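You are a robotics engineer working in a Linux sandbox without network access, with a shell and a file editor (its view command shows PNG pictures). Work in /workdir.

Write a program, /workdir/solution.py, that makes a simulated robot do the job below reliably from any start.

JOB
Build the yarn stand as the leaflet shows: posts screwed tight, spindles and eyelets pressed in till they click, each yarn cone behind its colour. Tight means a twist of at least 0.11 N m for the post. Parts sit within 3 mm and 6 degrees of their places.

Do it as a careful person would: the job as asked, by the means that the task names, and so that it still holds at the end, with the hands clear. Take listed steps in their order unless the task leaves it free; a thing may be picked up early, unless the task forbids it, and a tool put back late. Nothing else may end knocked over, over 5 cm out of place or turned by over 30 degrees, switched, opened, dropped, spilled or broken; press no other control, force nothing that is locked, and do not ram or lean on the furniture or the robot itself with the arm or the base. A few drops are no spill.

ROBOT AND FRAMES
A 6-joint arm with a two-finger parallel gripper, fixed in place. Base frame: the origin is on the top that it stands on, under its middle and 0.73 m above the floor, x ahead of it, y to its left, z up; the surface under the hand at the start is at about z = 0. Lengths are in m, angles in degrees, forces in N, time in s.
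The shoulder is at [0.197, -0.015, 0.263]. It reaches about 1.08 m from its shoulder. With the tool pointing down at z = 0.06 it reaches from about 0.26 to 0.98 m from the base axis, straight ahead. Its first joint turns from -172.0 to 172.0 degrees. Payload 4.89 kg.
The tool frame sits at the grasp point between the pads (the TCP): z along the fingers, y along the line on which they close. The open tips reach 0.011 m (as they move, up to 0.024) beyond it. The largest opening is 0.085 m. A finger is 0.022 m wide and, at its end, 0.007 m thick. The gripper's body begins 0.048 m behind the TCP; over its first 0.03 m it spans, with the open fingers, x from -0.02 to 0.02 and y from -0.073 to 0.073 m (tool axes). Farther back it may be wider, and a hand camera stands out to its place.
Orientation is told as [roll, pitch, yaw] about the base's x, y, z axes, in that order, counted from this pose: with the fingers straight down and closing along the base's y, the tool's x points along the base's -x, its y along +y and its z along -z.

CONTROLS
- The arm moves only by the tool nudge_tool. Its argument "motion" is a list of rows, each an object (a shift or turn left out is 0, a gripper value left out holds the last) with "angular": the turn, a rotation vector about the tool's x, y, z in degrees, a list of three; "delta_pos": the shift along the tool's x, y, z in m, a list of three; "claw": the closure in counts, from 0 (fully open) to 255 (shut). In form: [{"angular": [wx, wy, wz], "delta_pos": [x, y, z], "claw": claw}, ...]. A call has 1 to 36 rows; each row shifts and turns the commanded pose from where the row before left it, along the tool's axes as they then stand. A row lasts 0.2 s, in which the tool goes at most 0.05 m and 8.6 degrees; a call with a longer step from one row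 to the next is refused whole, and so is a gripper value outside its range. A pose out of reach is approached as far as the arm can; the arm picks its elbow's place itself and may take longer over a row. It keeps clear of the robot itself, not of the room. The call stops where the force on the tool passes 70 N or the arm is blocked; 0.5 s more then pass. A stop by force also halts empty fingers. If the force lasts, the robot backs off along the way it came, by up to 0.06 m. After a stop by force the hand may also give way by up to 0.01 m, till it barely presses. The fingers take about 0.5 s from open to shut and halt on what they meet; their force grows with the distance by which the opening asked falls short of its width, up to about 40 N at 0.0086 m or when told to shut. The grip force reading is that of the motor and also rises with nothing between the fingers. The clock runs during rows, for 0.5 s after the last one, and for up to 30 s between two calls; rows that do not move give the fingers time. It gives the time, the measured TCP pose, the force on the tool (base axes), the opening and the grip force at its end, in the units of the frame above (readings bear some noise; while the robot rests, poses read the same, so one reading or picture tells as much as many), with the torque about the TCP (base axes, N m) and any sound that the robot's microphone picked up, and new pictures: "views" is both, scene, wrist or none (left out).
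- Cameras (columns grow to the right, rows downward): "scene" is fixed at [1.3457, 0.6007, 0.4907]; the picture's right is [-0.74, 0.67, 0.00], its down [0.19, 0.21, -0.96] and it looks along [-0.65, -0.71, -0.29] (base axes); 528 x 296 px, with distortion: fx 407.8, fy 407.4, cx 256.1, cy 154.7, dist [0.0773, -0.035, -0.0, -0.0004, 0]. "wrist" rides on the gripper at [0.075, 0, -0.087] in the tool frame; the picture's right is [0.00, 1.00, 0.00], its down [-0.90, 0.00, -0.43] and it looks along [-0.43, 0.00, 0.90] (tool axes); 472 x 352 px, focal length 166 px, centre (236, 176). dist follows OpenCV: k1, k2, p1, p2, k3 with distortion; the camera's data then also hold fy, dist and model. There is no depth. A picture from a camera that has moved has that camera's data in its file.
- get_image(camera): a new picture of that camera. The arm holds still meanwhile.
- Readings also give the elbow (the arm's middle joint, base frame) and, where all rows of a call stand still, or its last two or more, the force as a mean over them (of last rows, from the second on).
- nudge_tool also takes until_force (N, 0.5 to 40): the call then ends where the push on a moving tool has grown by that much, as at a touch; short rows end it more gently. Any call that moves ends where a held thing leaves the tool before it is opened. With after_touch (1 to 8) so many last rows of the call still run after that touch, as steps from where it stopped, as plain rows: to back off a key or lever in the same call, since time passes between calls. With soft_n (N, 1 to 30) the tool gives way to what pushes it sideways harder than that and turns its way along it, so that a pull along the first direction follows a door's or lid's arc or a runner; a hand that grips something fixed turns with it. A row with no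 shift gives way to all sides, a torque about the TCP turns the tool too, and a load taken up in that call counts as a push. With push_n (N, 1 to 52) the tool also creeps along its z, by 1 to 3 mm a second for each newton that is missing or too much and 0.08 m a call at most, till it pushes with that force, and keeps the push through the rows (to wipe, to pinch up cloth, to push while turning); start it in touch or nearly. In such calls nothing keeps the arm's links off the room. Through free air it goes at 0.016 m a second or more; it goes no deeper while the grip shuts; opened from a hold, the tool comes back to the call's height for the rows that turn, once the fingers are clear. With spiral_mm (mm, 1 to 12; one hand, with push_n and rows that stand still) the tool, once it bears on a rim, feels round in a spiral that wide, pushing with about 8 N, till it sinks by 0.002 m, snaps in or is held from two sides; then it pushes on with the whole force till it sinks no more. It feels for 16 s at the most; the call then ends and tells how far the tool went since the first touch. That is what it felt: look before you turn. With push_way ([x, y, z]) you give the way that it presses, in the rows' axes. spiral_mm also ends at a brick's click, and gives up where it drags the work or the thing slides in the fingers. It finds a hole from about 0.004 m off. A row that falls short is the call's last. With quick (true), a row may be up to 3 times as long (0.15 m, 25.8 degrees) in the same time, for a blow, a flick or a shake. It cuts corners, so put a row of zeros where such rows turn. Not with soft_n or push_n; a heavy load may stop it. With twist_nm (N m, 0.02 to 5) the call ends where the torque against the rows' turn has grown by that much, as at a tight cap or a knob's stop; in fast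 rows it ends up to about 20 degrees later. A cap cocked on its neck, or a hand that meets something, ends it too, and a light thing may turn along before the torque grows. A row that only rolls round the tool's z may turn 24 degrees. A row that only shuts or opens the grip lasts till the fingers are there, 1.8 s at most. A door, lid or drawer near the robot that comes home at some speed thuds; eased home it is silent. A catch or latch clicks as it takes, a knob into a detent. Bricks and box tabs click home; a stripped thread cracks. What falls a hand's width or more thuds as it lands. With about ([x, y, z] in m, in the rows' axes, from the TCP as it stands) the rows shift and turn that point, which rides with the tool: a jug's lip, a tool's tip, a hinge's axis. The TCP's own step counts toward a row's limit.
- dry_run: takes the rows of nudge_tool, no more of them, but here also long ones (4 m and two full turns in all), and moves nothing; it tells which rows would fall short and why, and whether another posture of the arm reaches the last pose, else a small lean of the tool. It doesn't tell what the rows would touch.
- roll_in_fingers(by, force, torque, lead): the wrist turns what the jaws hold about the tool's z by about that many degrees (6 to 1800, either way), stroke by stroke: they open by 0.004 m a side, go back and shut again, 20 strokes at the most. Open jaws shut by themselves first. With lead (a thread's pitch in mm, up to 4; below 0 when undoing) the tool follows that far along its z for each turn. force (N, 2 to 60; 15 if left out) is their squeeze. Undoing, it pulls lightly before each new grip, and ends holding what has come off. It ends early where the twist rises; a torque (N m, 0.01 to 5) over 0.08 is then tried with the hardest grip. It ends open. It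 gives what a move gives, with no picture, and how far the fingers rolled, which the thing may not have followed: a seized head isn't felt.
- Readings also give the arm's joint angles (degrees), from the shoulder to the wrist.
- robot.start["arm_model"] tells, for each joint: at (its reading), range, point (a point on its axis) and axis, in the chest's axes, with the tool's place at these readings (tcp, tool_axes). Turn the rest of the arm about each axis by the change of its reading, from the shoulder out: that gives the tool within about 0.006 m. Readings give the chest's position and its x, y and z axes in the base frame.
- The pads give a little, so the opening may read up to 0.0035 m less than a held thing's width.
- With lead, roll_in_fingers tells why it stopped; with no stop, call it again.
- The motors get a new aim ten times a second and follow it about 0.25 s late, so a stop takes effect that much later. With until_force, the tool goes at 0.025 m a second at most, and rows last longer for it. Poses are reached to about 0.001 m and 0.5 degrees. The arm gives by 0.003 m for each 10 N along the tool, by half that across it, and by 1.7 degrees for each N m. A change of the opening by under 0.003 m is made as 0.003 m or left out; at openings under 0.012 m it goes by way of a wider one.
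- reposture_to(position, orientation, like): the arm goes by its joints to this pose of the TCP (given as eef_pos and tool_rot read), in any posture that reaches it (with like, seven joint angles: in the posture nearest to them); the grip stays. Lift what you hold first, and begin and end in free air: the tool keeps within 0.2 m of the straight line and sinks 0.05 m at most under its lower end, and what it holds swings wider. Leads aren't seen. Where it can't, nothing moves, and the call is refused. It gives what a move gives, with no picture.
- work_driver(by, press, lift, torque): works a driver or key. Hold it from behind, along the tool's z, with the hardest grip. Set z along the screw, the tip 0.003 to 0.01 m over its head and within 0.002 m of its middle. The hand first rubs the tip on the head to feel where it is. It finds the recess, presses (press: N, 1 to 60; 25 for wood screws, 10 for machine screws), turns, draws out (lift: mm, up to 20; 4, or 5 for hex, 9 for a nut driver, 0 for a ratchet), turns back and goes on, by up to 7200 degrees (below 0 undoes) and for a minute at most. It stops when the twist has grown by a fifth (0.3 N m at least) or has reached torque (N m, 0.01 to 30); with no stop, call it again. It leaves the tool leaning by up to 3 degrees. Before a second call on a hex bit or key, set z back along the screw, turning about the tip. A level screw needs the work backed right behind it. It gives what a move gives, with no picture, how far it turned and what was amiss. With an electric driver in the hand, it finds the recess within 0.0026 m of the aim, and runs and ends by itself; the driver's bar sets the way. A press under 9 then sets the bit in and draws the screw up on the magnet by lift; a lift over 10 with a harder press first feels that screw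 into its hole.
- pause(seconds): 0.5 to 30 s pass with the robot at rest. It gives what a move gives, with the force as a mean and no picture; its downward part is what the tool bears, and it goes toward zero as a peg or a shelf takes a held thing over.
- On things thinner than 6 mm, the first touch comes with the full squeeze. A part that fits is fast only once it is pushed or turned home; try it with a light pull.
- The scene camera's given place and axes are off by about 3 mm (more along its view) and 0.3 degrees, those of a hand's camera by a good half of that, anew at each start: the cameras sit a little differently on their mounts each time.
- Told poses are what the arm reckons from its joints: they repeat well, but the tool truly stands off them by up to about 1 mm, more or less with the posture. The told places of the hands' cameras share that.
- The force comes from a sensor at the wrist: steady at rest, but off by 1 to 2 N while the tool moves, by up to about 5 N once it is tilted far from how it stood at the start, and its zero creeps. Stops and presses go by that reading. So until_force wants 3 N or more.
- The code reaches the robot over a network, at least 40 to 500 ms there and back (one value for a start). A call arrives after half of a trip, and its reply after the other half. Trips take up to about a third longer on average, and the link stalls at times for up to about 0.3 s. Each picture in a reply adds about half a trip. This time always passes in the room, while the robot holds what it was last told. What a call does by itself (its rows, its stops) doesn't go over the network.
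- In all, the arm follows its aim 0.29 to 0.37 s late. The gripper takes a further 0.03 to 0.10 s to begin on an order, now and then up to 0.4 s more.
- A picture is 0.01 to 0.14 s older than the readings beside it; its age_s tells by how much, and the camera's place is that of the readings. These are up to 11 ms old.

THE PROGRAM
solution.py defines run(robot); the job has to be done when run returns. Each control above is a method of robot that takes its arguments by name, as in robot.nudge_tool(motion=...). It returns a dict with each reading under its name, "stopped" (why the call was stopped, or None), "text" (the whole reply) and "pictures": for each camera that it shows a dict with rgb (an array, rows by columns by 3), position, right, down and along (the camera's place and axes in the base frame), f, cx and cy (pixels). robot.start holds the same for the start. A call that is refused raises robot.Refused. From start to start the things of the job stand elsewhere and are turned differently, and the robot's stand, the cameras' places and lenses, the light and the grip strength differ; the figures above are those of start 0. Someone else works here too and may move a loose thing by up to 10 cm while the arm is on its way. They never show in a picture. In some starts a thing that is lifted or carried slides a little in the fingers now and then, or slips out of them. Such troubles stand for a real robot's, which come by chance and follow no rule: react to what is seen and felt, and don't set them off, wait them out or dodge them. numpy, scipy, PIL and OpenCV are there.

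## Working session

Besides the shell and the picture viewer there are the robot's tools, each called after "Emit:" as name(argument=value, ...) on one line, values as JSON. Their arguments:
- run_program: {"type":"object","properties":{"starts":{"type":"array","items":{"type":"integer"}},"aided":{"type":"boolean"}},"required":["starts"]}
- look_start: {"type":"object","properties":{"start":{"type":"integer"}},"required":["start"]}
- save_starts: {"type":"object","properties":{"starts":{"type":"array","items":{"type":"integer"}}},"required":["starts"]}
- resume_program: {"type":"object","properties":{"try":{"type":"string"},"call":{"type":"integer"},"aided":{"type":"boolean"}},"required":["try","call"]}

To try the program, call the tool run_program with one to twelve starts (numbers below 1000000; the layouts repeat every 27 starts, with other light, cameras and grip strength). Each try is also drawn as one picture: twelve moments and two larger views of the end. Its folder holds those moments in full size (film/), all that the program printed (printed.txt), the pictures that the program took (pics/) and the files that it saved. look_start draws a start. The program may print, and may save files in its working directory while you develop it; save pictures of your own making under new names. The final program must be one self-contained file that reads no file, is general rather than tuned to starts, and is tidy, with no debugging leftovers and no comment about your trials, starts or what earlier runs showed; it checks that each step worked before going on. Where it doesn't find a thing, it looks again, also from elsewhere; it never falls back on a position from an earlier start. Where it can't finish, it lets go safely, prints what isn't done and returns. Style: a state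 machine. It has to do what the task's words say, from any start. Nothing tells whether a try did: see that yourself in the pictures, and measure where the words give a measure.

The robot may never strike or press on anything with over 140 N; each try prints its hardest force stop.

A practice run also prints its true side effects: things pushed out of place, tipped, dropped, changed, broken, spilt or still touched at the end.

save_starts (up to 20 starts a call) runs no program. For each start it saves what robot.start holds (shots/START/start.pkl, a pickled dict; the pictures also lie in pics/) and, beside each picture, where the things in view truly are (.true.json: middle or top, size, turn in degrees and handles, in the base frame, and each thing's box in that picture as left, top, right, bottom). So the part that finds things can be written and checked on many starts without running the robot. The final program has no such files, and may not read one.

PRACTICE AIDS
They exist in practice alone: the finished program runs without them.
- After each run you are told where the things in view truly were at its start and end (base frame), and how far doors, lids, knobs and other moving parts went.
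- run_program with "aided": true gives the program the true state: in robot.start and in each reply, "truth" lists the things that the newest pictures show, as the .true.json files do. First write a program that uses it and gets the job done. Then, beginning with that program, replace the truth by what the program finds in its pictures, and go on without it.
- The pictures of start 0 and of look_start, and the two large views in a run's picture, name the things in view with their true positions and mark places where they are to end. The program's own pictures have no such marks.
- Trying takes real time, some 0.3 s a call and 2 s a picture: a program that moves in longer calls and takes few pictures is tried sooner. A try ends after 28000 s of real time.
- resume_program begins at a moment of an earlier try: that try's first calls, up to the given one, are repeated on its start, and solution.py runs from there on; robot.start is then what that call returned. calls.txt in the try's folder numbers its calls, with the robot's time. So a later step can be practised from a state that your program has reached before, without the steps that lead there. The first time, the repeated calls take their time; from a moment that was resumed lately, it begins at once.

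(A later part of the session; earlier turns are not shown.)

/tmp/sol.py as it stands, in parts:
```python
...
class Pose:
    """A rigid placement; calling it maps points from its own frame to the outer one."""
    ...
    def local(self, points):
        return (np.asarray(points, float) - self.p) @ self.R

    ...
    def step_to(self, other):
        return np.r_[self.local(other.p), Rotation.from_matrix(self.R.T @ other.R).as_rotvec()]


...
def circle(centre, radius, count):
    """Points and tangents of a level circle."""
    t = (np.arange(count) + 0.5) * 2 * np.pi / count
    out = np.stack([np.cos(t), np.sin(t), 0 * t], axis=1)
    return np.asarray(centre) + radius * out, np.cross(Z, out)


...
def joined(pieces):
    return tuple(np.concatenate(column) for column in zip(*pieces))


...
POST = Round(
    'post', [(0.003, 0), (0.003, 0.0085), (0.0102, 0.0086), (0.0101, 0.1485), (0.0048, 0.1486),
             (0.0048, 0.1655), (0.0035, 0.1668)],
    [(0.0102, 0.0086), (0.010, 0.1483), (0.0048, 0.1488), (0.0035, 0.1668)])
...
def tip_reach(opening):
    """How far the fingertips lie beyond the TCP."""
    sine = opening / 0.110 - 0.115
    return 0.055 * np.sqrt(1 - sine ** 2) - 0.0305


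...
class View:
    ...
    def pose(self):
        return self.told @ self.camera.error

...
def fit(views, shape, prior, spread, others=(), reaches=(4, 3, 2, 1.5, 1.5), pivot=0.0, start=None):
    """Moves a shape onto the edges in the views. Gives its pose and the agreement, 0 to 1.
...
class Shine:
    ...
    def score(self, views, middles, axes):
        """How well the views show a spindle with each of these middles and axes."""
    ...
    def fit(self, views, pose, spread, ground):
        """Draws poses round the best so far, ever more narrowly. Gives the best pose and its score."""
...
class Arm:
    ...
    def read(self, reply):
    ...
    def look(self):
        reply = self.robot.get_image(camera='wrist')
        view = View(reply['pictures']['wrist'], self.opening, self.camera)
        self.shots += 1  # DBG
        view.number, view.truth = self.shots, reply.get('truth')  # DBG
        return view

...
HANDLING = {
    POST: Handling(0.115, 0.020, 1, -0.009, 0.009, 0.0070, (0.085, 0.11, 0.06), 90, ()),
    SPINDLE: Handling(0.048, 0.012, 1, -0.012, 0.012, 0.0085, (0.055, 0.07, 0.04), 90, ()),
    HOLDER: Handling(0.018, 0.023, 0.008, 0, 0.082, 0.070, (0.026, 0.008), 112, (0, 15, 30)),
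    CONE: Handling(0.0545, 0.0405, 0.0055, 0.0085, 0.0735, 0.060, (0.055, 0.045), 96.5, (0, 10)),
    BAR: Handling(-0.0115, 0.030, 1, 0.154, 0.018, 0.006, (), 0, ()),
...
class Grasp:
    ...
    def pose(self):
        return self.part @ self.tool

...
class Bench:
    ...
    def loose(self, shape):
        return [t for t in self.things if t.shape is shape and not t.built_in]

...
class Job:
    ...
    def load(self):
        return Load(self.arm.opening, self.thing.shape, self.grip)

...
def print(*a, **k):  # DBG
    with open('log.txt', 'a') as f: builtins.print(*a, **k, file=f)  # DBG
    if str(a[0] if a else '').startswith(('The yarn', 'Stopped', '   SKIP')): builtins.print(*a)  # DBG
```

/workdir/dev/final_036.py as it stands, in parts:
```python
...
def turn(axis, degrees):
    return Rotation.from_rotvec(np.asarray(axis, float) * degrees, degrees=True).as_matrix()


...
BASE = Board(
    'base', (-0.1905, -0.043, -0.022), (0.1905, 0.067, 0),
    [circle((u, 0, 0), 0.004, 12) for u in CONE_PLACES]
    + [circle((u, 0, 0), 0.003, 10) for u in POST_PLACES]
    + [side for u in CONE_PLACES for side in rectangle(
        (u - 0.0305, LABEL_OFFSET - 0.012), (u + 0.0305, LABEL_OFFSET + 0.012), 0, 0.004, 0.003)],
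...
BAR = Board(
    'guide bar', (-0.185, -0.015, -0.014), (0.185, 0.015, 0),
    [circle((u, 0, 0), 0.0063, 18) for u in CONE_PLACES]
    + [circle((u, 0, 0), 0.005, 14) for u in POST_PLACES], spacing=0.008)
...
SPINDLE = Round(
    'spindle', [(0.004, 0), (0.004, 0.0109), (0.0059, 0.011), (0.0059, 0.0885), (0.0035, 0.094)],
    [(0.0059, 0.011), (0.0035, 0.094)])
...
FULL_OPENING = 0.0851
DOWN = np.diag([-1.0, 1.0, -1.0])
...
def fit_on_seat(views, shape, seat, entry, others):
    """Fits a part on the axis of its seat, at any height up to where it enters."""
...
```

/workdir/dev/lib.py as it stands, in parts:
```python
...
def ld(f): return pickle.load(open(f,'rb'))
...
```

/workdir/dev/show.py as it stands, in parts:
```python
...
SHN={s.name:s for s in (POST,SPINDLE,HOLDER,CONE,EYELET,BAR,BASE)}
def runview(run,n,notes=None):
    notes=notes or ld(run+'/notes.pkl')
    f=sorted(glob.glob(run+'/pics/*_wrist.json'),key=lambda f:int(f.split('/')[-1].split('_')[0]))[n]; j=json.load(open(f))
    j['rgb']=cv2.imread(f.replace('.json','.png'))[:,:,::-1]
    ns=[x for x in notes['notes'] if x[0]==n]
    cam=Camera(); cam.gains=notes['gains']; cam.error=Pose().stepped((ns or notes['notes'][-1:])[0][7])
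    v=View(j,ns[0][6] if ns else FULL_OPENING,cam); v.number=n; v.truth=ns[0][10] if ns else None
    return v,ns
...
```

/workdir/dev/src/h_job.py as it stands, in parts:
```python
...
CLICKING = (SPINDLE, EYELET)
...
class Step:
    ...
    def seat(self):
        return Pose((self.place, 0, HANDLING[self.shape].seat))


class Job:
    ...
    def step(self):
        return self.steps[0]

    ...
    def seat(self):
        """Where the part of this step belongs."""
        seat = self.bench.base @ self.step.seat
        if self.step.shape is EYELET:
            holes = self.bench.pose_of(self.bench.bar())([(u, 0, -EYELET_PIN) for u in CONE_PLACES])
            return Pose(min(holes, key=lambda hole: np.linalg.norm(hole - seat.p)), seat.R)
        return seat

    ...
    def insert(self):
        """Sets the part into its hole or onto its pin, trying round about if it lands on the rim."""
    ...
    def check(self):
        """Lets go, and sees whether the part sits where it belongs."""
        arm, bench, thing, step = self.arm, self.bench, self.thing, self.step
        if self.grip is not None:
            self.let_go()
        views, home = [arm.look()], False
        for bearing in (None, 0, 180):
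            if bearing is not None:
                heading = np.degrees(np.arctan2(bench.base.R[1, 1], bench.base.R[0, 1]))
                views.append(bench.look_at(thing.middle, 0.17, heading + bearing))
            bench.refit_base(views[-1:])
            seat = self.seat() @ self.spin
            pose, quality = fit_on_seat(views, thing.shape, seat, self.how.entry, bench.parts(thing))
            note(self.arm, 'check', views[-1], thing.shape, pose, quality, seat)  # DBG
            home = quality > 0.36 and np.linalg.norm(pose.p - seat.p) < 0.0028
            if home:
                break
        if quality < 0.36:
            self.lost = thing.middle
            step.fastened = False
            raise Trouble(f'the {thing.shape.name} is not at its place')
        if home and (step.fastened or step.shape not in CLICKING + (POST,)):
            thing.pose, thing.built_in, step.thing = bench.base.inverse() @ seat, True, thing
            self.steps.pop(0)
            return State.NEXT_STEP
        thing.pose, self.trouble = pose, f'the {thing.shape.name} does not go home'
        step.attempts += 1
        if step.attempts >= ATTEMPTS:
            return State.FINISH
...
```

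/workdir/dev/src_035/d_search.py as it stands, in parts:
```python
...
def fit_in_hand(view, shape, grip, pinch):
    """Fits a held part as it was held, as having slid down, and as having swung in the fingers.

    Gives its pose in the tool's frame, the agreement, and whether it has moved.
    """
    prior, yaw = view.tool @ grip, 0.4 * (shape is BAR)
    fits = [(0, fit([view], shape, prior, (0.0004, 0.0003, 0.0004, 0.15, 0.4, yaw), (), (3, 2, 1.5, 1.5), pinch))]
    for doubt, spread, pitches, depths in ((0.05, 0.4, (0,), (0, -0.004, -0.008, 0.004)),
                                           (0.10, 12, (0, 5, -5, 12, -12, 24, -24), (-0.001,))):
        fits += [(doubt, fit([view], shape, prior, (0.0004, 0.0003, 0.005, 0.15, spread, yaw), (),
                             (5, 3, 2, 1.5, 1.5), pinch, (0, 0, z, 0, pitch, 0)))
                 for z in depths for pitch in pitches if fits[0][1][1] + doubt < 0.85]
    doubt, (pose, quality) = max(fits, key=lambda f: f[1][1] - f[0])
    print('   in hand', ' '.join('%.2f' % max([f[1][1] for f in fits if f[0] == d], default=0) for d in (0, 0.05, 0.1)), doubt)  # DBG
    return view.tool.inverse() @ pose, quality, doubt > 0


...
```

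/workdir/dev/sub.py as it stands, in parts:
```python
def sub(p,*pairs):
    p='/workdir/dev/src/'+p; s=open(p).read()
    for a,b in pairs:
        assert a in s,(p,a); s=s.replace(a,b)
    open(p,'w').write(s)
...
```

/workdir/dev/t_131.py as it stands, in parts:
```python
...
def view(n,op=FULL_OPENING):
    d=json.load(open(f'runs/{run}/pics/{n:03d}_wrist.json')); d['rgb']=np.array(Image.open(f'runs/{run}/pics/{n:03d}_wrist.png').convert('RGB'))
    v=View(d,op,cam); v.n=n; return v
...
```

```bash
cd /workdir && cat > dev/t_handeval.py <<'E'
import pickle,numpy as np
res=pickle.load(open('dev/handbench_spindle.pkl','rb'))
def ev(n,doubts,score):
    out=[]
    for c in ('none','slide','swing'):
        lat=[];ver=[]
        for d,r in res:
            f=max((f for f in r[c,n] if f[0] in doubts),key=lambda f:score(f,r[c,n][0])-doubts[f[0]])
            e=np.array(d['first'][1]).T@(f[1]-d['first'][0]); lat.append(np.hypot(e[0],e[1])); ver.append(e[2])
        lat=np.array(lat)*1000;ver=np.array(ver)*1000
        out.append('%s lat>1.5 %3d >4 %3d ver>2.5 %3d >4 %3d|'%(c,(lat>1.5).sum(),(lat>4).sum(),(abs(ver)>2.5).sum(),(abs(ver)>4).sum()))
    return ' '.join(out)
frac=lambda f,f0:f[3]
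def hits(f,f0): return f[3]*(f[4]+8)/(max(f[4],f0[4])+8)
for n in (12,24,36):
  for nm,sc in (('frac',frac),('hits',hits)):
    for D in ({'still':0,'slid':.05,'both':.1},{'still':0,'slid':.08,'both':.16},{'still':0,'slid':.05,'swung':.1},{'still':0,'slid':.07,'swung':.1,'both':.2},{'still':0,'slid':.08,'swung':.12,'both':.22},{'still':0,'slid':.1,'swung':.15,'both':.25}):
        print(n,nm,'%-20s'%' '.join('%s%.2f'%(k[:2],v) for k,v in D.items() if v),ev(n,D,sc))
E
python dev/t_handeval.py
```

```text
12 frac sl0.05 bo0.10        none lat>1.5   1 >4   1 ver>2.5   1 >4   0| slide lat>1.5   3 >4   1 ver>2.5   3 >4   3| swing lat>1.5  92 >4   9 ver>2.5  22 >4  13|
12 frac sl0.08 bo0.16        none lat>1.5   0 >4   0 ver>2.5   0 >4   0| slide lat>1.5   1 >4   0 ver>2.5   3 >4   2| swing lat>1.5 103 >4  14 ver>2.5  25 >4  16|
12 frac sl0.05 sw0.10        none lat>1.5   0 >4   0 ver>2.5   0 >4   0| slide lat>1.5   2 >4   0 ver>2.5   2 >4   2| swing lat>1.5  34 >4   7 ver>2.5  12 >4   7|
12 frac sl0.07 sw0.10 bo0.20 none lat>1.5   0 >4   0 ver>2.5   0 >4   0| slide lat>1.5   3 >4   1 ver>2.5   4 >4   3| swing lat>1.5  31 >4   5 ver>2.5  10 >4   6|
12 frac sl0.08 sw0.12 bo0.22 none lat>1.5   0 >4   0 ver>2.5   0 >4   0| slide lat>1.5   3 >4   1 ver>2.5   4 >4   3| swing lat>1.5  37 >4   6 ver>2.5  10 >4   6|
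12 frac sl0.10 sw0.15 bo0.25 none lat>1.5   0 >4   0 ver>2.5   0 >4   0| slide lat>1.5   2 >4   0 ver>2.5   4 >4   3| swing lat>1.5  43 >4   9 ver>2.5  11 >4   6|
12 hits sl0.05 bo0.10        none lat>1.5   1 >4   1 ver>2.5   1 >4   0| slide lat>1.5   2 >4   0 ver>2.5   2 >4   2| swing lat>1.5  96 >4  10 ver>2.5  26 >4  18|
12 hits sl0.08 bo0.16        none lat>1.5   0 >4   0 ver>2.5   0 >4   0| slide lat>1.5   0 >4   0 ver>2.5   3 >4   2| swing lat>1.5 109 >4  22 ver>2.5  31 >4  22|
12 hits sl0.05 sw0.10        none lat>1.5   0 >4   0 ver>2.5   0 >4   0| slide lat>1.5   2 >4   0 ver>2.5   2 >4   2| swing lat>1.5  39 >4   8 ver>2.5  11 >4   7|
12 hits sl0.07 sw0.10 bo0.20 none lat>1.5   0 >4   0 ver>2.5   0 >4   0| slide lat>1.5   2 >4   0 ver>2.5   3 >4   2| swing lat>1.5  38 >4   4 ver>2.5   9 >4   6|
12 hits sl0.08 sw0.12 bo0.22 none lat>1.5   0 >4   0 ver>2.5   0 >4   0| slide lat>1.5   2 >4   0 ver>2.5   3 >4   2| swing lat>1.5  42 >4   6 ver>2.5  10 >4   6|
12 hits sl0.10 sw0.15 bo0.25 none lat>1.5   0 >4   0 ver>2.5   0 >4   0| slide lat>1.5   2 >4   0 ver>2.5   4 >4   3| swing lat>1.5  47 >4  11 ver>2.5  10 >4   6|
24 frac sl0.05 bo0.10        none lat>1.5   3 >4   2 ver>2.5   3 >4   2| slide lat>1.5   6 >4   2 ver>2.5   3 >4   3| swing lat>1.5  95 >4  10 ver>2.5   9 >4   5|
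24 frac sl0.08 bo0.16        none lat>1.5   3 >4   2 ver>2.5   3 >4   2| slide lat>1.5   4 >4   2 ver>2.5   4 >4   3| swing lat>1.5 107 >4  11 ver>2.5  11 >4   6|
24 frac sl0.05 sw0.10        none lat>1.5   0 >4   0 ver>2.5   0 >4   0| slide lat>1.5   1 >4   1 ver>2.5   1 >4   1| swing lat>1.5  43 >4   5 ver>2.5   6 >4   3|
24 frac sl0.07 sw0.10 bo0.20 none lat>1.5   1 >4   0 ver>2.5   1 >4   1| slide lat>1.5   2 >4   1 ver>2.5   2 >4   2| swing lat>1.5  39 >4   5 ver>2.5   5 >4   1|
24 frac sl0.08 sw0.12 bo0.22 none lat>1.5   1 >4   0 ver>2.5   1 >4   1| slide lat>1.5   2 >4   1 ver>2.5   3 >4   2| swing lat>1.5  45 >4   6 ver>2.5   6 >4   2|
24 frac sl0.10 sw0.15 bo0.25 none lat>1.5   0 >4   0 ver>2.5   0 >4   0| slide lat>1.5   1 >4   0 ver>2.5   3 >4   2| swing lat>1.5  52 >4   7 ver>2.5   6 >4   2|
24 hits sl0.05 bo0.10        none lat>1.5   3 >4   2 ver>2.5   3 >4   2| slide lat>1.5   5 >4   1 ver>2.5   2 >4   2| swing lat>1.5  96 >4   9 ver>2.5   9 >4   5|
24 hits sl0.08 bo0.16        none lat>1.5   3 >4   2 ver>2.5   3 >4   2| slide lat>1.5   3 >4   1 ver>2.5   3 >4   2| swing lat>1.5 112 >4  15 ver>2.5  13 >4   7|
24 hits sl0.05 sw0.10        none lat>1.5   0 >4   0 ver>2.5   0 >4   0| slide lat>1.5   0 >4   0 ver>2.5   0 >4   0| swing lat>1.5  44 >4   4 ver>2.5   4 >4   2|
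24 hits sl0.07 sw0.10 bo0.20 none lat>1.5   1 >4   0 ver>2.5   1 >4   1| slide lat>1.5   1 >4   0 ver>2.5   1 >4   1| swing lat>1.5  43 >4   5 ver>2.5   4 >4   1|
24 hits sl0.08 sw0.12 bo0.22 none lat>1.5   1 >4   0 ver>2.5   1 >4   1| slide lat>1.5   1 >4   0 ver>2.5   2 >4   1| swing lat>1.5  45 >4   5 ver>2.5   4 >4   1|
24 hits sl0.10 sw0.15 bo0.25 none lat>1.5   0 >4   0 ver>2.5   0 >4   0| slide lat>1.5   1 >4   0 ver>2.5   3 >4   2| swing lat>1.5  52 >4   6 ver>2.5   4 >4   1|
36 frac sl0.05 bo0.10        none lat>1.5   3 >4   2 ver>2.5   4 >4   3| slide lat>1.5   5 >4   2 ver>2.5   3 >4   3| swing lat>1.5  92 >4   7 ver>2.5   8 >4   4|
36 frac sl0.08 bo0.16        none lat>1.5   3 >4   2 ver>2.5   3 >4   2| slide lat>1.5   4 >4   2 ver>2.5   4 >4   3| swing lat>1.5 107 >4   9 ver>2.5   8 >4   3|
36 frac sl0.05 sw0.10        none lat>1.5   0 >4   0 ver>2.5   1 >4   1| slide lat>1.5   1 >4   1 ver>2.5   1 >4   1| swing lat>1.5  42 >4   5 ver>2.5   6 >4   3|
36 frac sl0.07 sw0.10 bo0.20 none lat>1.5   1 >4   1 ver>2.5   1 >4   1| slide lat>1.5   4 >4   2 ver>2.5   3 >4   3| swing lat>1.5  41 >4   5 ver>2.5   6 >4   2|
36 frac sl0.08 sw0.12 bo0.22 none lat>1.5   1 >4   1 ver>2.5   1 >4   1| slide lat>1.5   3 >4   2 ver>2.5   4 >4   3| swing lat>1.5  46 >4   6 ver>2.5   6 >4   2|
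36 frac sl0.10 sw0.15 bo0.25 none lat>1.5   0 >4   0 ver>2.5   0 >4   0| slide lat>1.5   3 >4   2 ver>2.5   4 >4   3| swing lat>1.5  54 >4   9 ver>2.5   7 >4   3|
36 hits sl0.05 bo0.10        none lat>1.5   3 >4   2 ver>2.5   4 >4   3| slide lat>1.5   4 >4   1 ver>2.5   2 >4   2| swing lat>1.5  95 >4   6 ver>2.5   6 >4   2|
36 hits sl0.08 bo0.16        none lat>1.5   3 >4   2 ver>2.5   3 >4   2| slide lat>1.5   4 >4   1 ver>2.5   3 >4   2| swing lat>1.5 109 >4  13 ver>2.5   9 >4   3|
36 hits sl0.05 sw0.10        none lat>1.5   0 >4   0 ver>2.5   1 >4   1| slide lat>1.5   0 >4   0 ver>2.5   0 >4   0| swing lat>1.5  44 >4   3 ver>2.5   3 >4   2|
36 hits sl0.07 sw0.10 bo0.20 none lat>1.5   1 >4   1 ver>2.5   1 >4   1| slide lat>1.5   4 >4   2 ver>2.5   3 >4   3| swing lat>1.5  43 >4   4 ver>2.5   4 >4   2|
36 hits sl0.08 sw0.12 bo0.22 none lat>1.5   1 >4   1 ver>2.5   1 >4   1| slide lat>1.5   3 >4   2 ver>2.5   4 >4   3| swing lat>1.5  48 >4   5 ver>2.5   4 >4   2|
36 hits sl0.10 sw0.15 bo0.25 none lat>1.5   0 >4   0 ver>2.5   0 >4   0| slide lat>1.5   2 >4   1 ver>2.5   3 >4   2| swing lat>1.5  55 >4   7 ver>2.5   4 >4   3|
```

```bash
cd /workdir && python - <<'E'
import glob,re,collections,numpy as np
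one=collections.defaultdict(list)
for f in sorted(glob.glob('runs/0[23]*/log.txt')):
    L=open(f).read().splitlines(); cur=[]
    for i,l in enumerate(L):
        m=re.match(r'\s+#(\d+) check (.*) q ([\d.]+) \[(.*?)\]',l)
        if m: cur.append((m.group(2),int(m.group(1)),float(m.group(3)),np.array(m.group(4).split(),float)[:3].round(1).tolist()))
        m=re.match(r'\s*[\d.]+ ([A-Z_]+)',l)
        if m and cur:
            if len(cur)==1 and m.group(1)=='NEXT_STEP': one[cur[0][0]].append(cur[0][2])
            elif cur[0][0] in ('eyelet','spindle','post'): print(f.split('/')[1],cur[0][:2],[c[2:] for c in cur],m.group(1))
            cur=[]
for k,v in one.items(): print(k,len(v),np.percentile(v,[0,1,5,50]))
E
grep -n "doubts\|fastened" dev/src/*.py
```

```text
021_start5 ('eyelet', 377) [(0.26, [0.4, -0.4, 1.8]), (0.25, [0.2, -0.9, 2.1]), (0.25, [0.5, -0.7, 4.0])] RETRY
021_start9 ('eyelet', 94) [(0.7, [-0.3, -0.6, 1.8])] TAMP
021_start9 ('eyelet', 95) [(0.63, [-0.4, -0.7, 1.9])] TAMP
021_start9 ('eyelet', 101) [(0.72, [-0.6, -1.3, 0.7])] TAMP
021_start9 ('eyelet', 102) [(0.64, [-0.3, -0.3, 1.5])] TAMP
021_start9 ('eyelet', 108) [(0.65, [-0.2, 0.4, 3.5]), (0.7, [-0.5, 0.5, 4.0]), (0.69, [0.2, 1.1, 0.8])] TAMP
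021_start9 ('eyelet', 111) [(0.71, [0.7, -0.1, 2.6])] TAMP
021_start9 ('eyelet', 123) [(0.66, [-0.5, 0.2, 1.5])] TAMP
021_start9 ('eyelet', 124) [(0.7, [-0.4, 0.0, 1.8])] TAMP
030_start31 ('eyelet', 189) [(0.22, [0.0, -0.1, -0.4]), (0.24, [-1.1, -0.0, 1.4]), (0.23, [-1.2, 0.0, 1.5])] RETRY
030_start32 ('post', 14) [(0.8, [0.3, 0.1, 3.1]), (0.82, [0.3, -0.0, 0.8])] NEXT_STEP
030_start35 ('eyelet', 99) [(0.73, [0.3, -0.2, 3.3]), (0.75, [0.3, 0.1, 1.4])] NEXT_STEP
030_start44 ('post', 14) [(0.74, [-0.0, 0.2, 3.4]), (0.74, [0.0, -0.1, 1.8])] NEXT_STEP
030_start44 ('spindle', 30) [(0.35, [-0.1, -0.1, 0.6]), (0.41, [-0.2, -0.3, 0.5])] NEXT_STEP
030_start44 ('spindle', 44) [(0.32, [-0.2, 2.2, -0.2]), (0.23, [0.2, 2.3, 5.2]), (0.19, [-0.3, 1.7, 1.0])] RETRY
030_start44 ('spindle', 67) [(0.46, [-0.2, -0.9, 0.5])] TAMP
030_start44 ('eyelet', 195) [(0.67, [-0.4, -0.4, 2.7]), (0.57, [-0.2, -0.6, 1.0])] NEXT_STEP
033_start61 ('eyelet', 288) [(0.69, [-0.5, 0.3, 9.3]), (0.66, [-0.2, 0.4, 9.1]), (0.68, [-0.4, 0.4, 9.4])] TAMP
033_start61 ('eyelet', 291) [(0.61, [-0.5, 0.0, 7.1]), (0.67, [-0.4, 0.7, 9.1]), (0.67, [-0.5, 0.6, 9.0])] TAMP
033_start61 ('eyelet', 294) [(0.6, [-0.8, 0.1, 7.1]), (0.66, [-0.7, 0.8, 9.0]), (0.65, [-0.8, 0.9, 8.9])] TAMP
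033_start61 ('eyelet', 297) [(0.59, [-1.0, 0.1, 6.6]), (0.66, [-1.0, 0.8, 8.8]), (0.66, [-1.2, 0.9, 8.6])] TAMP
033_start61 ('eyelet', 300) [(0.54, [-1.4, 0.1, 5.7]), (0.62, [-1.3, 1.2, 8.9]), (0.63, [-1.4, 1.2, 9.2])] TAMP
033_start61 ('eyelet', 303) [(0.59, [-1.8, 0.7, 7.0]), (0.65, [-1.8, 1.4, 9.0]), (0.65, [-1.9, 1.4, 9.0])] TAMP
033_start61 ('eyelet', 306) [(0.47, [-1.9, -0.0, 3.8]), (0.66, [-2.3, 1.8, 9.1]), (0.67, [-2.3, 1.9, 9.1])] TAMP
033_start61 ('eyelet', 309) [(0.49, [-2.2, -0.1, 3.1]), (0.67, [-2.5, 1.8, 9.1]), (0.67, [-2.6, 1.9, 9.0])] TAMP
033_start61 ('eyelet', 312) [(0.46, [-2.2, -0.1, 3.1]), (0.35, [-1.9, -0.6, 1.8]), (0.67, [-2.8, 2.2, 9.1])] FINISH
033_start62 ('post', 15) [(0.83, [0.0, 0.0, 2.8]), (0.82, [0.1, -0.2, 0.2])] NEXT_STEP
033_start67 ('eyelet', 110) [(0.62, [-0.3, 0.0, 3.1]), (0.59, [0.4, 0.1, 1.7])] NEXT_STEP
033_start71 ('eyelet', 123) [(0.68, [-0.2, 0.1, 3.2]), (0.63, [1.1, 0.2, 1.1])] NEXT_STEP
033_start79 ('eyelet', 139) [(0.73, [-0.3, 0.1, 2.9]), (0.66, [0.8, 0.1, 0.5])] NEXT_STEP
035_start96 ('post', 14) [(0.76, [0.2, -0.1, 3.0]), (0.8, [0.0, -0.4, 0.6])] NEXT_STEP
035_start97 ('post', 14) [(0.86, [0.4, -0.0, 3.5]), (0.86, [0.2, -0.3, 1.4])] NEXT_STEP
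post 91 [0.69  0.69  0.725 0.8  ]
guide bar 48 [0.66   0.6647 0.7    0.79  ]
eyelet 182 [0.59   0.5981 0.6205 0.75  ]
spindle 163 [0.37   0.3824 0.481  0.69  ]
cone holder 164 [0.56   0.5863 0.62   0.745 ]
yarn cone 322 [0.64 0.67 0.72 0.83]
dev/src/h_job.py:49:    fastened: bool = False
dev/src/h_job.py:74:        self.trouble, self.trouble_in, self.doubts = '', None, []
dev/src/h_job.py:510:        while turned < 2400 and not self.step.fastened:
dev/src/h_job.py:521:                self.step.fastened = self.tighten()
dev/src/h_job.py:552:        self.step.fastened = self.arm.clicked
dev/src/h_job.py:589:        if step.shape in CLICKING and not (step.fastened or arm.clicked) and step.attempts > 1:
dev/src/h_job.py:590:            self.doubts.append(f'No click was heard from the {step}.')
dev/src/h_job.py:591:        step.fastened = step.fastened or arm.clicked or step.attempts > 1
dev/src/h_job.py:629:            step.fastened = False
dev/src/h_job.py:631:        if home and (step.fastened or step.shape not in CLICKING + (POST,)):
dev/src/h_job.py:641:        step.fastened = False
dev/src/h_job.py:680:        for doubt in self.doubts:
```

```bash
cd /workdir && cp -r dev/src dev/src_036 2>/dev/null; cd dev && python - <<'E'
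from sub import sub
sub('d_search.py',
('''    """Fits a held part as it was held, as having slid down, and as having swung in the fingers.

    Gives its pose in the tool's frame, the agreement, and whether it has moved.
    """
''','''    """Fits a held part as it was held, as having slid down, as having swung in the fingers, and as both.

    The freer a fit, the better it has to agree. Gives the part's pose in the tool's frame,
    the agreement, and whether it has moved.
    """
'''),
('''    for doubt, spread, pitches, depths in ((0.05, 0.4, (0,), (0, -0.004, -0.008, 0.004)),
                                           (0.10, 12, (0, 5, -5, 12, -12, 24, -24), (-0.001,))):
        fits += [(doubt, fit([view], shape, prior, (0.0004, 0.0003, 0.005, 0.15, spread, yaw), (),
                             (5, 3, 2, 1.5, 1.5), pinch, (0, 0, z, 0, pitch, 0)))
                 for z in depths for pitch in pitches if fits[0][1][1] + doubt < 0.85]
''','''    slides = [(0, 0, z, 0, 0, 0) for z in (0, -0.004, -0.008, 0.004)]
    swings = [(0, 0, 0, 0, pitch, 0) for pitch in (0, 5, -5, 12, -12, 24, -24)]
    for doubt, depth, pitch, starts in ((0.05, 0.005, 0.4, slides), (0.1, 0.0004, 12, swings),
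                                        (0.2, 0.005, 12, swings)):
        fits += [(doubt, fit([view], shape, prior, (0.0004, 0.0003, depth, 0.15, pitch, yaw), (),
                             (5, 3, 2, 1.5, 1.5), pinch, start))
                 for start in starts if fits[0][1][1] + doubt < 0.85]
'''),
('for d in (0, 0.05, 0.1)), doubt)','for d in (0, 0.05, 0.1, 0.2)), doubt)'))
sub('h_job.py',
('''    fastened: bool = False
''','''    fastened: bool = False      # its click was heard, or its twist was felt
    tamps: int = 0              # how often it was pressed with the fingertips
'''),
('''        if step.shape in CLICKING and not (step.fastened or arm.clicked) and step.attempts > 1:
            self.doubts.append(f'No click was heard from the {step}.')
        step.fastened = step.fastened or arm.clicked or step.attempts > 1
''','''        step.fastened |= arm.clicked
        step.tamps += 1
'''),
('''        """Lets go, and sees whether the part sits where it belongs."""
''','''        """Lets go, and sees whether the part sits where it belongs; from all sides if it may be loose."""
'''),
('''        views, home = [arm.look()], False
''','''        loose = step.shape in CLICKING + (POST,) and not step.fastened
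        least = 0.25 if step.shape in CLICKING and step.fastened else 0.36
        views = [arm.look()]
'''),
('''            home = quality > 0.36 and np.linalg.norm(pose.p - seat.p) < 0.0028
            if home:
                break
        if quality < 0.36:
            self.lost = thing.middle
            step.fastened = False
''','''            home = quality > least and np.linalg.norm(pose.p - seat.p) < 0.0028
            if home and not loose:
                break
        if quality < least:
            self.lost = thing.middle
            step.fastened, step.tamps = False, 0
'''),
('''        if home and (step.fastened or step.shape not in CLICKING + (POST,)):
''','''        if home and (not loose or step.tamps > 1):
            if loose:
                self.doubts.append(f'No click was heard from the {step}.')
'''))
E
cd .. && cat > dev/t_handcmp.py <<'E'
import sys; sys.path.insert(0,'/workdir/dev')
from show import *
from multiprocessing import Pool
data=ld('dev/handset.pkl')
def pinch_of(shape,g):
    return g.local(np.array([0,0,tip_reach(HANDLING[shape].width)-0.008]))[2]
def work(i):
    d=data[i]; v,_=runview(d['run'],d['n']); shape=SHN[d['shape']]
    prior=Pose(*d['prior']); got=Pose(*d['got'])
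    g,q,moved=fit_in_hand(v,shape,prior,pinch_of(shape,prior))
    if np.linalg.norm(g.p-got.p)>0.0008 or (moved and np.linalg.norm(g.p-prior.p)>0.0015):
        k=[1000,1000,1000,57.3,57.3,57.3]
        return '%s %d %s old %s q%.2f new %s q%.2f %s'%(d['run'][5:],d['n'],d['shape'],(prior.step_to(got)*k)[[0,2,4]].round(1),d['q'],(prior.step_to(g)*k)[[0,2,4]].round(1),q,moved)
if __name__=='__main__':
    idx=[i for i,d in enumerate(data) if d['shape']!='eyelet' or i%2==0 or np.linalg.norm(d['got'][0]-d['prior'][0])>0.001]
    with Pool(2) as p:
        for r in p.imap(work,idx,8):
            if r: print(r,flush=True)
E
time OMP_NUM_THREADS=1 OPENBLAS_NUM_THREADS=1 timeout 570 python dev/t_handcmp.py
```

```text
030_start31 37 spindle old [ 0.1 -5.5 -0. ] q0.58 new [ 0.  -5.5 -0. ] q0.58 True
030_start31 38 spindle old [-2.2 -1.3  2.2] q0.67 new [ 0.3 -6.9 -0.2] q0.61 True
030_start31 188 eyelet old [-13.6   3.4  38.1] q0.23 new [-18.6   7.4  41.2] q0.32 True
030_start32 138 guide bar old [-0.3 -2.5  0.5] q0.77 new [-0.3 -2.6  0.6] q0.78 True
030_start39 62 yarn cone old [ 0.  -3.4 -0.1] q0.68 new [ 0.  -3.4 -0.1] q0.67 True
030_start44 42 spindle old [-3.5 -3.3  3.6] q0.54 new [-0.1  0.   0.2] q0.40 False
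030_start44 58 spindle old [ 10.    4.7 -14.6] q0.41 new [-5.5  0.5  7.9] q0.43 True
030_start44 99 cone holder old [ 0.2 -0.6  0. ] q0.54 new [ 1.3 -0.4 -2.6] q0.64 True
030_start44 133 cone holder old [ 0.1 -3.4 -0. ] q0.53 new [ 0.1 -3.4 -0. ] q0.53 True
030_start44 177 eyelet old [-0.2  1.7  0. ] q0.63 new [-0.2  1.7  0. ] q0.63 True
033_start56 86 yarn cone old [ 0.4 -2.1 -0.3] q0.77 new [ 0.5 -2.1 -0.3] q0.77 True
033_start61 277 eyelet old [-0.1 -2.3  0. ] q0.60 new [-0.7 -0.4  0.1] q0.55 False
033_start62 306 eyelet old [-0.1  1.  -0. ] q0.65 new [ 0.2  0.1 -0. ] q0.60 False
033_start64 18 post old [ 1.2  1.2 -0.5] q0.82 new [-0.1  0.5  0.2] q0.77 False
033_start64 28 spindle old [-0.  -6.2  0. ] q0.56 new [-0.  -6.2 -0. ] q0.57 True
033_start64 29 spindle old [0. 6. 0.] q0.53 new [0. 6. 0.] q0.53 True
033_start64 39 spindle old [-0.2  1.5  0.1] q0.63 new [-0.2  1.5  0.1] q0.63 True
033_start67 42 spindle old [-4.7 -3.   4.8] q0.56 new [0.1 0.  0. ] q0.43 False
033_start67 43 spindle old [ 22.8   4.2 -24. ] q0.51 new [ 4.   2.6 -3.9] q0.62 True
033_start67 44 spindle old [-16.9  10.2  17.8] q0.58 new [-16.4   2.3  16. ] q0.58 True
033_start79 53 cone holder old [ 0.  -4.9  0. ] q0.64 new [-0.  -4.9  0. ] q0.64 True
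033_start79 117 guide bar old [ 0.5 -1.8 -0.1] q0.79 new [ 0.5 -1.8 -0.1] q0.79 True
035_start101 117 eyelet old [-0.  -2.6  0. ] q0.61 new [-0.  -2.6  0. ] q0.61 True
035_start104 134 eyelet old [-0.   1.8  0.1] q0.71 new [-0.   1.8  0.1] q0.71 True
035_start89 98 eyelet old [-0.1  2.  -0. ] q0.69 new [-0.1  2.  -0. ] q0.69 True
021_start16 279 eyelet old [-0.  -1.6  0.1] q0.60 new [-0.  -1.6  0.1] q0.60 True
021_start5 28 spindle old [ 0.1 -6.2 -0.1] q0.61 new [0.1 0.1 0. ] q0.57 False
021_start5 29 spindle old [ 0.1  6.5 -0.1] q0.59 new [ 0.1  6.5 -0.1] q0.60 True
021_start5 146 yarn cone old [ 3.2 -0.1 -4. ] q0.83 new [ 3.1 -0.1 -3.9] q0.83 True
021_start5 152 yarn cone old [ 0.4 -3.2 -0.2] q0.75 new [ 0.4 -3.2 -0.2] q0.75 True
021_start5 842 eyelet old [ 0.1 -3.4 -0. ] q0.48 new [ 0.1 -3.3 -0. ] q0.47 True
021_start17 49 eyelet old [-0.1  2.1  0. ] q0.70 new [-0.1  2.1  0. ] q0.70 True
021_start9 82 guide bar old [-0.2  2.8  0.1] q0.75 new [-0.2  2.8  0.2] q0.75 True
021_start9 106 eyelet old [-0.1  3.2  0. ] q0.80 new [-0.1  3.2  0. ] q0.80 True
021_start9 115 eyelet old [-0.   1.9  0.1] q0.78 new [-0.   1.8  0.1] q0.78 True
021_start23 36 guide bar old [ 0.6  1.4 -0. ] q0.79 new [0.6 1.4 0. ] q0.78 True
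021_start23 84 eyelet old [-0.1  2.2 -0. ] q0.72 new [-0.1  2.2 -0. ] q0.72 True
021_start23 94 eyelet old [-0.1  2.1  0. ] q0.76 new [-0.1  2.1  0. ] q0.76 True
021_start24 92 cone holder old [-0.2 -5.8  0. ] q0.73 new [-0.2 -5.8  0. ] q0.73 True
021_start24 121 yarn cone old [ 3.2 -1.4 -3.8] q0.55 new [ 1.4 -0.2 -1.8] q0.54 True
021_start24 323 eyelet old [-0.1  1.7 -0. ] q0.64 new [-0.1  1.7 -0. ] q0.64 True
021_start3 390 eyelet old [-1.6  1.2  5.4] q0.73 new [0.2 0.1 0.1] q0.60 False
021_start0 12 post old [ 0.  -3.7 -0.1] q0.83 new [ 0.  -3.7 -0.1] q0.82 True
021_start4 17 post old [ 1.1 -1.7 -0.5] q0.83 new [ 1.1 -1.7 -0.5] q0.84 True
real	2m10.219s
user	4m1.141s
sys	0m13.697s
```

```bash
cd /workdir && cat > dev/t_131b.py <<'E'
from t_131 import *
lib.VERBOSE=False
import importlib.util
spec=importlib.util.spec_from_file_location('old','/workdir/dev/final_036.py'); old=importlib.util.module_from_spec(spec); sys.modules['old']=old; spec.loader.exec_module(old)
old.fit=fit; old.BAR=BAR
how=HANDLING[SPINDLE]; pinch=how.tips+0.008
g0=Pose((-0.0061,0,0.0716),turn(Y,-7.5)@DOWN); print(g0.axis)
rng=np.random.default_rng(0)
for n in (274,276,278):
    bad=[0,0]
    for k in range(25):
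        v=view(n,0.0115+rng.uniform(-0.001,0.001))
        g=g0@Pose(rng.normal(0,0.0003,3)*[1,0,1],turn(Y,rng.normal(0,0.3)))
        for i,f in enumerate((old.fit_in_hand,fit_in_hand)):
            r,q,m=f(v,SPINDLE,g,pinch); bad[i]+=np.linalg.norm(r.p-g.p)>0.002
    print(n,'false moves of 25, old and new:',bad)
for ns in ((297,332,335),(429,433,436)):
    vs=[view(n,0.032 if n in (297,429) else FULL_OPENING) for n in ns]
    b,qb=fit(vs[1:],BASE,base,(0.003,0.003,0,0,0,1))
    seat=b@Pose((-0.035,0,how.seat))
    p,q=fit_on_seat(vs,SPINDLE,seat,how.entry,[])
    print(ns,(p.p-seat.p)*1000,q)
E
cd /workdir && PYTHONPATH=dev python dev/t_131b.py
```

```text
Traceback (most recent call last):
  File "/workdir/dev/t_131b.py", line 1, in <module>
    from t_131 import *
  File "/workdir/dev/t_131.py", line 3, in <module>
    from lib import *
  File "/workdir/dev/lib.py", line 6, in <module>
    from sol import *
  File "/tmp/sol.py", line 14, in <module>
    import cv2
ModuleNotFoundError: No module named 'cv2'
```

```bash
cd /workdir && python dev/t_131b.py
```

```text
base [ 0.4907 -0.329   0.0297] 0.8062756175515524
[ 0.1305  0.     -0.9914]
274 false moves of 25, old and new: [np.int64(1), np.int64(1)]
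276 false moves of 25, old and new: [np.int64(19), np.int64(4)]
278 false moves of 25, old and new: [np.int64(0), np.int64(0)]
(297, 332, 335) [-0.4982 -0.6626 -0.2424] 0.1741384114185966
(429, 433, 436) [0.0231 0.0211 3.3574] 0.5435616122619814
```

```bash
cd /workdir && cat > dev/t_131c.py <<'E'
from t_131 import *
import copy
lib.VERBOSE=False
how=HANDLING[SPINDLE]; pinch=how.tips+0.008
g0=Pose((-0.0061,0,0.0716),turn(Y,-7.5)@DOWN)
def dense(n,r):
    s=copy.copy(SPINDLE); s.rims=joined([circle((0,0,0.011),0.0059,15),circle((0,0,0.094),r,n)]); return s
for nm,S in (('12',SPINDLE),('24',dense(24,0.0035)),('24b',dense(24,0.0037))):
  rng=np.random.default_rng(0)
  for n in (274,276,278):
    for k in range(25):
        v=view(n,0.0115+rng.uniform(-0.001,0.001))
        g=g0@Pose(rng.normal(0,0.0003,3)*[1,0,1],turn(Y,rng.normal(0,0.3)))
        r,q,m=fit_in_hand(v,S,g,pinch)
        if np.linalg.norm(r.p-g.p)>0.002:
            print(nm,n,(g.step_to(r)*[1000,1000,1000,57,57,57])[[0,2,4]].round(1),end=' '); lib.VERBOSE=True; fit_in_hand(v,S,g,pinch); lib.VERBOSE=False
E
python dev/t_131c.py
```

```text
base [ 0.4907 -0.329   0.0297] 0.8062756175515524
12 274 [-0.1 -2.1  0.1]    in hand 0.46 0.52 0.38 0.56 0.05
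12 276 [ 16.3   2.4 -17. ]    in hand 0.37 0.44 0.52 0.58 0.1
12 276 [-0.1 -5.   0. ]    in hand 0.38 0.44 0.40 0.50 0.05
12 276 [ 16.8   2.6 -17.6]    in hand 0.41 0.45 0.51 0.58 0.1
12 276 [-0.  -2.5  0. ]    in hand 0.18 0.43 0.39 0.52 0.05
24 276 [-2.  -0.1  2. ]    in hand 0.41 0.50 0.58 0.58 0.1
24 276 [-0.  -2.6  0. ]    in hand 0.38 0.51 0.46 0.58 0.05
24b 274 [-0.1 -2.3  0.1]    in hand 0.37 0.56 0.36 0.61 0.05
24b 276 [-0.1 -5.4  0.1]    in hand 0.35 0.43 0.41 0.56 0.05
24b 276 [ 16.2   2.4 -16.8]    in hand 0.40 0.41 0.56 0.56 0.1
24b 276 [-0.1 -5.9  0. ]    in hand 0.30 0.42 0.40 0.55 0.05
24b 276 [ 16.9   2.6 -17.7]    in hand 0.40 0.41 0.53 0.57 0.1
24b 276 [-0.  -2.6  0.1]    in hand 0.17 0.45 0.36 0.56 0.05
```

```bash
cd /workdir && sed -n 70,156p dev/src/f_plan.py; sed -n 340,392p dev/src/h_job.py; grep -n "measure_grip\|fit_in_hand" dev/src/*.py
```

```text
SIDESTEPS = [(i, j, k) for i in (-1, 0, 1) for j in (-1, 0, 1) for k in (0, 1) if i or j or k]


def way_out(tool, load, obstacles, step=0.02):
    """The shortest and roomiest steps from a pose to a place where the load may travel freely."""
    @lru_cache(maxsize=None)
    def room_at(node):
        pose = tool.shifted(step * np.array(node))
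        return load.clearance(pose, obstacles) if overreach(pose) <= overreach(tool) else -1

    least, lowest = min(room_at((0, 0, 0)) - 0.002, 0.012), load.lowest(tool)
    queue, done = [(0, 0, [(0, 0, 0)])], set()
    while queue and len(done) < 400:
        _, cost, way = heapq.heappop(queue)
        here = way[-1]
        if room_at(here) > FREE and lowest + step * here[2] > TRAVEL_FLOOR:
            return [tool.shifted(step * np.array(node)) for node in way]
        if here in done:
            continue
        done.add(here)
        for sidestep in SIDESTEPS:
            node = tuple(a + b for a, b in zip(here, sidestep))
            if node not in done and room_at(node) > least:
                lack = max(FREE - room_at(node), 0)
                further = cost + step * np.linalg.norm(sidestep) + 20 * lack ** 2 + 0.3 * lack
                left = max(TRAVEL_FLOOR - lowest - step * node[2], 0) + lack
                heapq.heappush(queue, (further + 1.5 * left, further, way + [node]))
    return [tool]


def way_across(a, b, load, obstacles):
    """Waypoints from one free pose to another, over or round whatever is in between."""
    def tightest(waypoints):
        poses = [pose for p, q in zip(waypoints, waypoints[1:]) for pose in between(p, q, 0.015, 6)]
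        return min(((load.clearance(pose, obstacles), pose) for pose in poses), key=lambda t: t[0])

    options = []
    for height in (0, 0.17, 0.215, 0.26, 0.31):
        left, right = (within_reach(p.shifted(max(height - load.lowest(p), 0) * Z)) for p in (a, b))
        way = [a, left, right, b]
        room, pose = tightest(way)
        if room < FREE - 0.005 and height > 0.2:
            way.insert(2, way_out(pose, load, obstacles)[-1])
            room = tightest(way)[0]
        options.append((room, way))
        if room > FREE - 0.005:
            break
    return max(options, key=lambda option: option[0])


def plan_route(start, goal, load, obstacles):
    """Poses, one for each row, from the start to the goal; None if there is no safe way."""
    at_start, at_goal = load.clearance(start, obstacles), load.clearance(goal, obstacles)
    if at_goal < -0.003:
        print('   goal in collision %.3f' % at_goal)  # DBG
        return None
    least = min(at_start - 0.002, at_goal - 0.002, 0.012)
    if distance_between(start, goal) < 0.045:
        direct = between(start, goal, 0.02)
        if min(load.clearance(pose, obstacles) for pose in direct) > least:
            return direct
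    out, into = way_out(start, load, obstacles), way_out(goal, load, obstacles)[::-1]
    room, waypoints = way_across(out[-1], into[0], load, obstacles)
    route = straightened(out)[1:]
    for a, b in zip(waypoints, waypoints[1:]):
        if distance_between(a, b) > 0.001:
            route += route[-1:] + between(a, b)
    print('   route %d+%d rows of %d, room %.3f ends %.3f' % (len(out), len(into), len(route), room, least))  # DBG
    return route + straightened(into) if room > least else None


def straightened(steps):
    """The same way in fewer rows: two like steps become one, though not near its ends."""
    kept, skipped = steps[:1], True
    for before, here, after in zip(steps, steps[1:], steps[2:-1]):
        skipped = not skipped and np.allclose(before.p + after.p, 2 * here.p) and \
            np.linalg.norm(after.p - before.p) < 0.045
        kept += [] if skipped else [here]
    return kept + steps[max(len(steps) - 2, 1):]


# ---------------------------------------------------------------- how each part is handled

@dataclass(frozen=True)
class Handling:
        for _ in range(4):
            plan = plan_laying_out(self.grip, self.grasp.opening, obstacles, self.arm.roll)
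            if plan is None:
                break
            held, pose = plan
            if self.arm.can_follow([pose @ tool for tool in RAISING + LAYING]):
                self.put_down(held)
            if self.grip is None:
                self.grasp = Grasp(pose, RAISING[0], self.how.width, self.how.width + 0.02)
                self.follow_part(bar)
                return State.TURN_OVER
            obstacles.barred.append(pose @ RAISING[0])
        raise Trouble('there is no room to turn the guide bar over')

    def turn_over(self):
        """Raises the bar by one end till it hangs, and lays it down on its other face."""
        arm, bar, grasp = self.arm, self.thing, self.grasp
        if self.bench.refit(bar, arm.look()):
            self.follow_part(bar)
        grasp.part = on_table(grasp.part)
        if not self.bench.travel(self.hover(bar, 0.025), Load(grasp.opening), grasp.opening):
            raise Trouble('the end of the guide bar is out of reach')
        self.seize()
        grasp.part = on_table(arm.aim @ grasp.tool.inverse())
        arm.follow([grasp.part @ tool for tool in RAISING[1:]])
        self.require_hold()
        print('   raised', arm.force, arm.torque, arm.opening, arm.look().number)  # DBG
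        arm.feel(-0.012 * Z, 4, stride=0.002)
        frame = grasp.part.shifted((arm.aim.p - grasp.part(RAISING[-1].p)) * Z)
        print('   foot', (frame.p - grasp.part.p) * 1000, arm.force)  # DBG
        for first in range(0, len(LAYING), 3):
            arm.follow([frame @ tool for tool in LAYING[first:first + 3]])
            self.require_hold()
            print('   laying', arm.force, arm.torque, arm.opening)  # DBG
            frame = frame.shifted(GIVE * max(arm.force[2] - 6, 0) * Z)
        arm.feel(-0.045 * Z, 5, stride=0.003)
        print('   laid', arm.force, arm.torque, arm.opening, arm.pose.p * 1000, arm.look().number)  # DBG
        self.grip = arm.pose.inverse() @ grasp.part
        self.let_go()
        bar.shades = ()
        self.step.attempts += 1
        return State.FIND

    def look_while_holding(self):
        """Measures the part in the fingers and the place that it goes to, in one picture."""
        bench, view = self.bench, self.measure_grip()
        bench.refit_base([view])
        if self.step.shape is EYELET:
            bench.refit_built_in(bench.bar(), view)

    def seat(self):
        """Where the part of this step belongs."""
        seat = self.bench.base @ self.step.seat
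dev/src/d_search.py:140:def fit_in_hand(view, shape, grip, pinch):
dev/src/h_job.py:294:    def measure_grip(self):
dev/src/h_job.py:298:        grip, quality, moved = fit_in_hand(view, thing.shape, self.first_grip, self.grasp.pinch)
dev/src/h_job.py:310:            self.measure_grip()
dev/src/h_job.py:385:        bench, view = self.bench, self.measure_grip()
```

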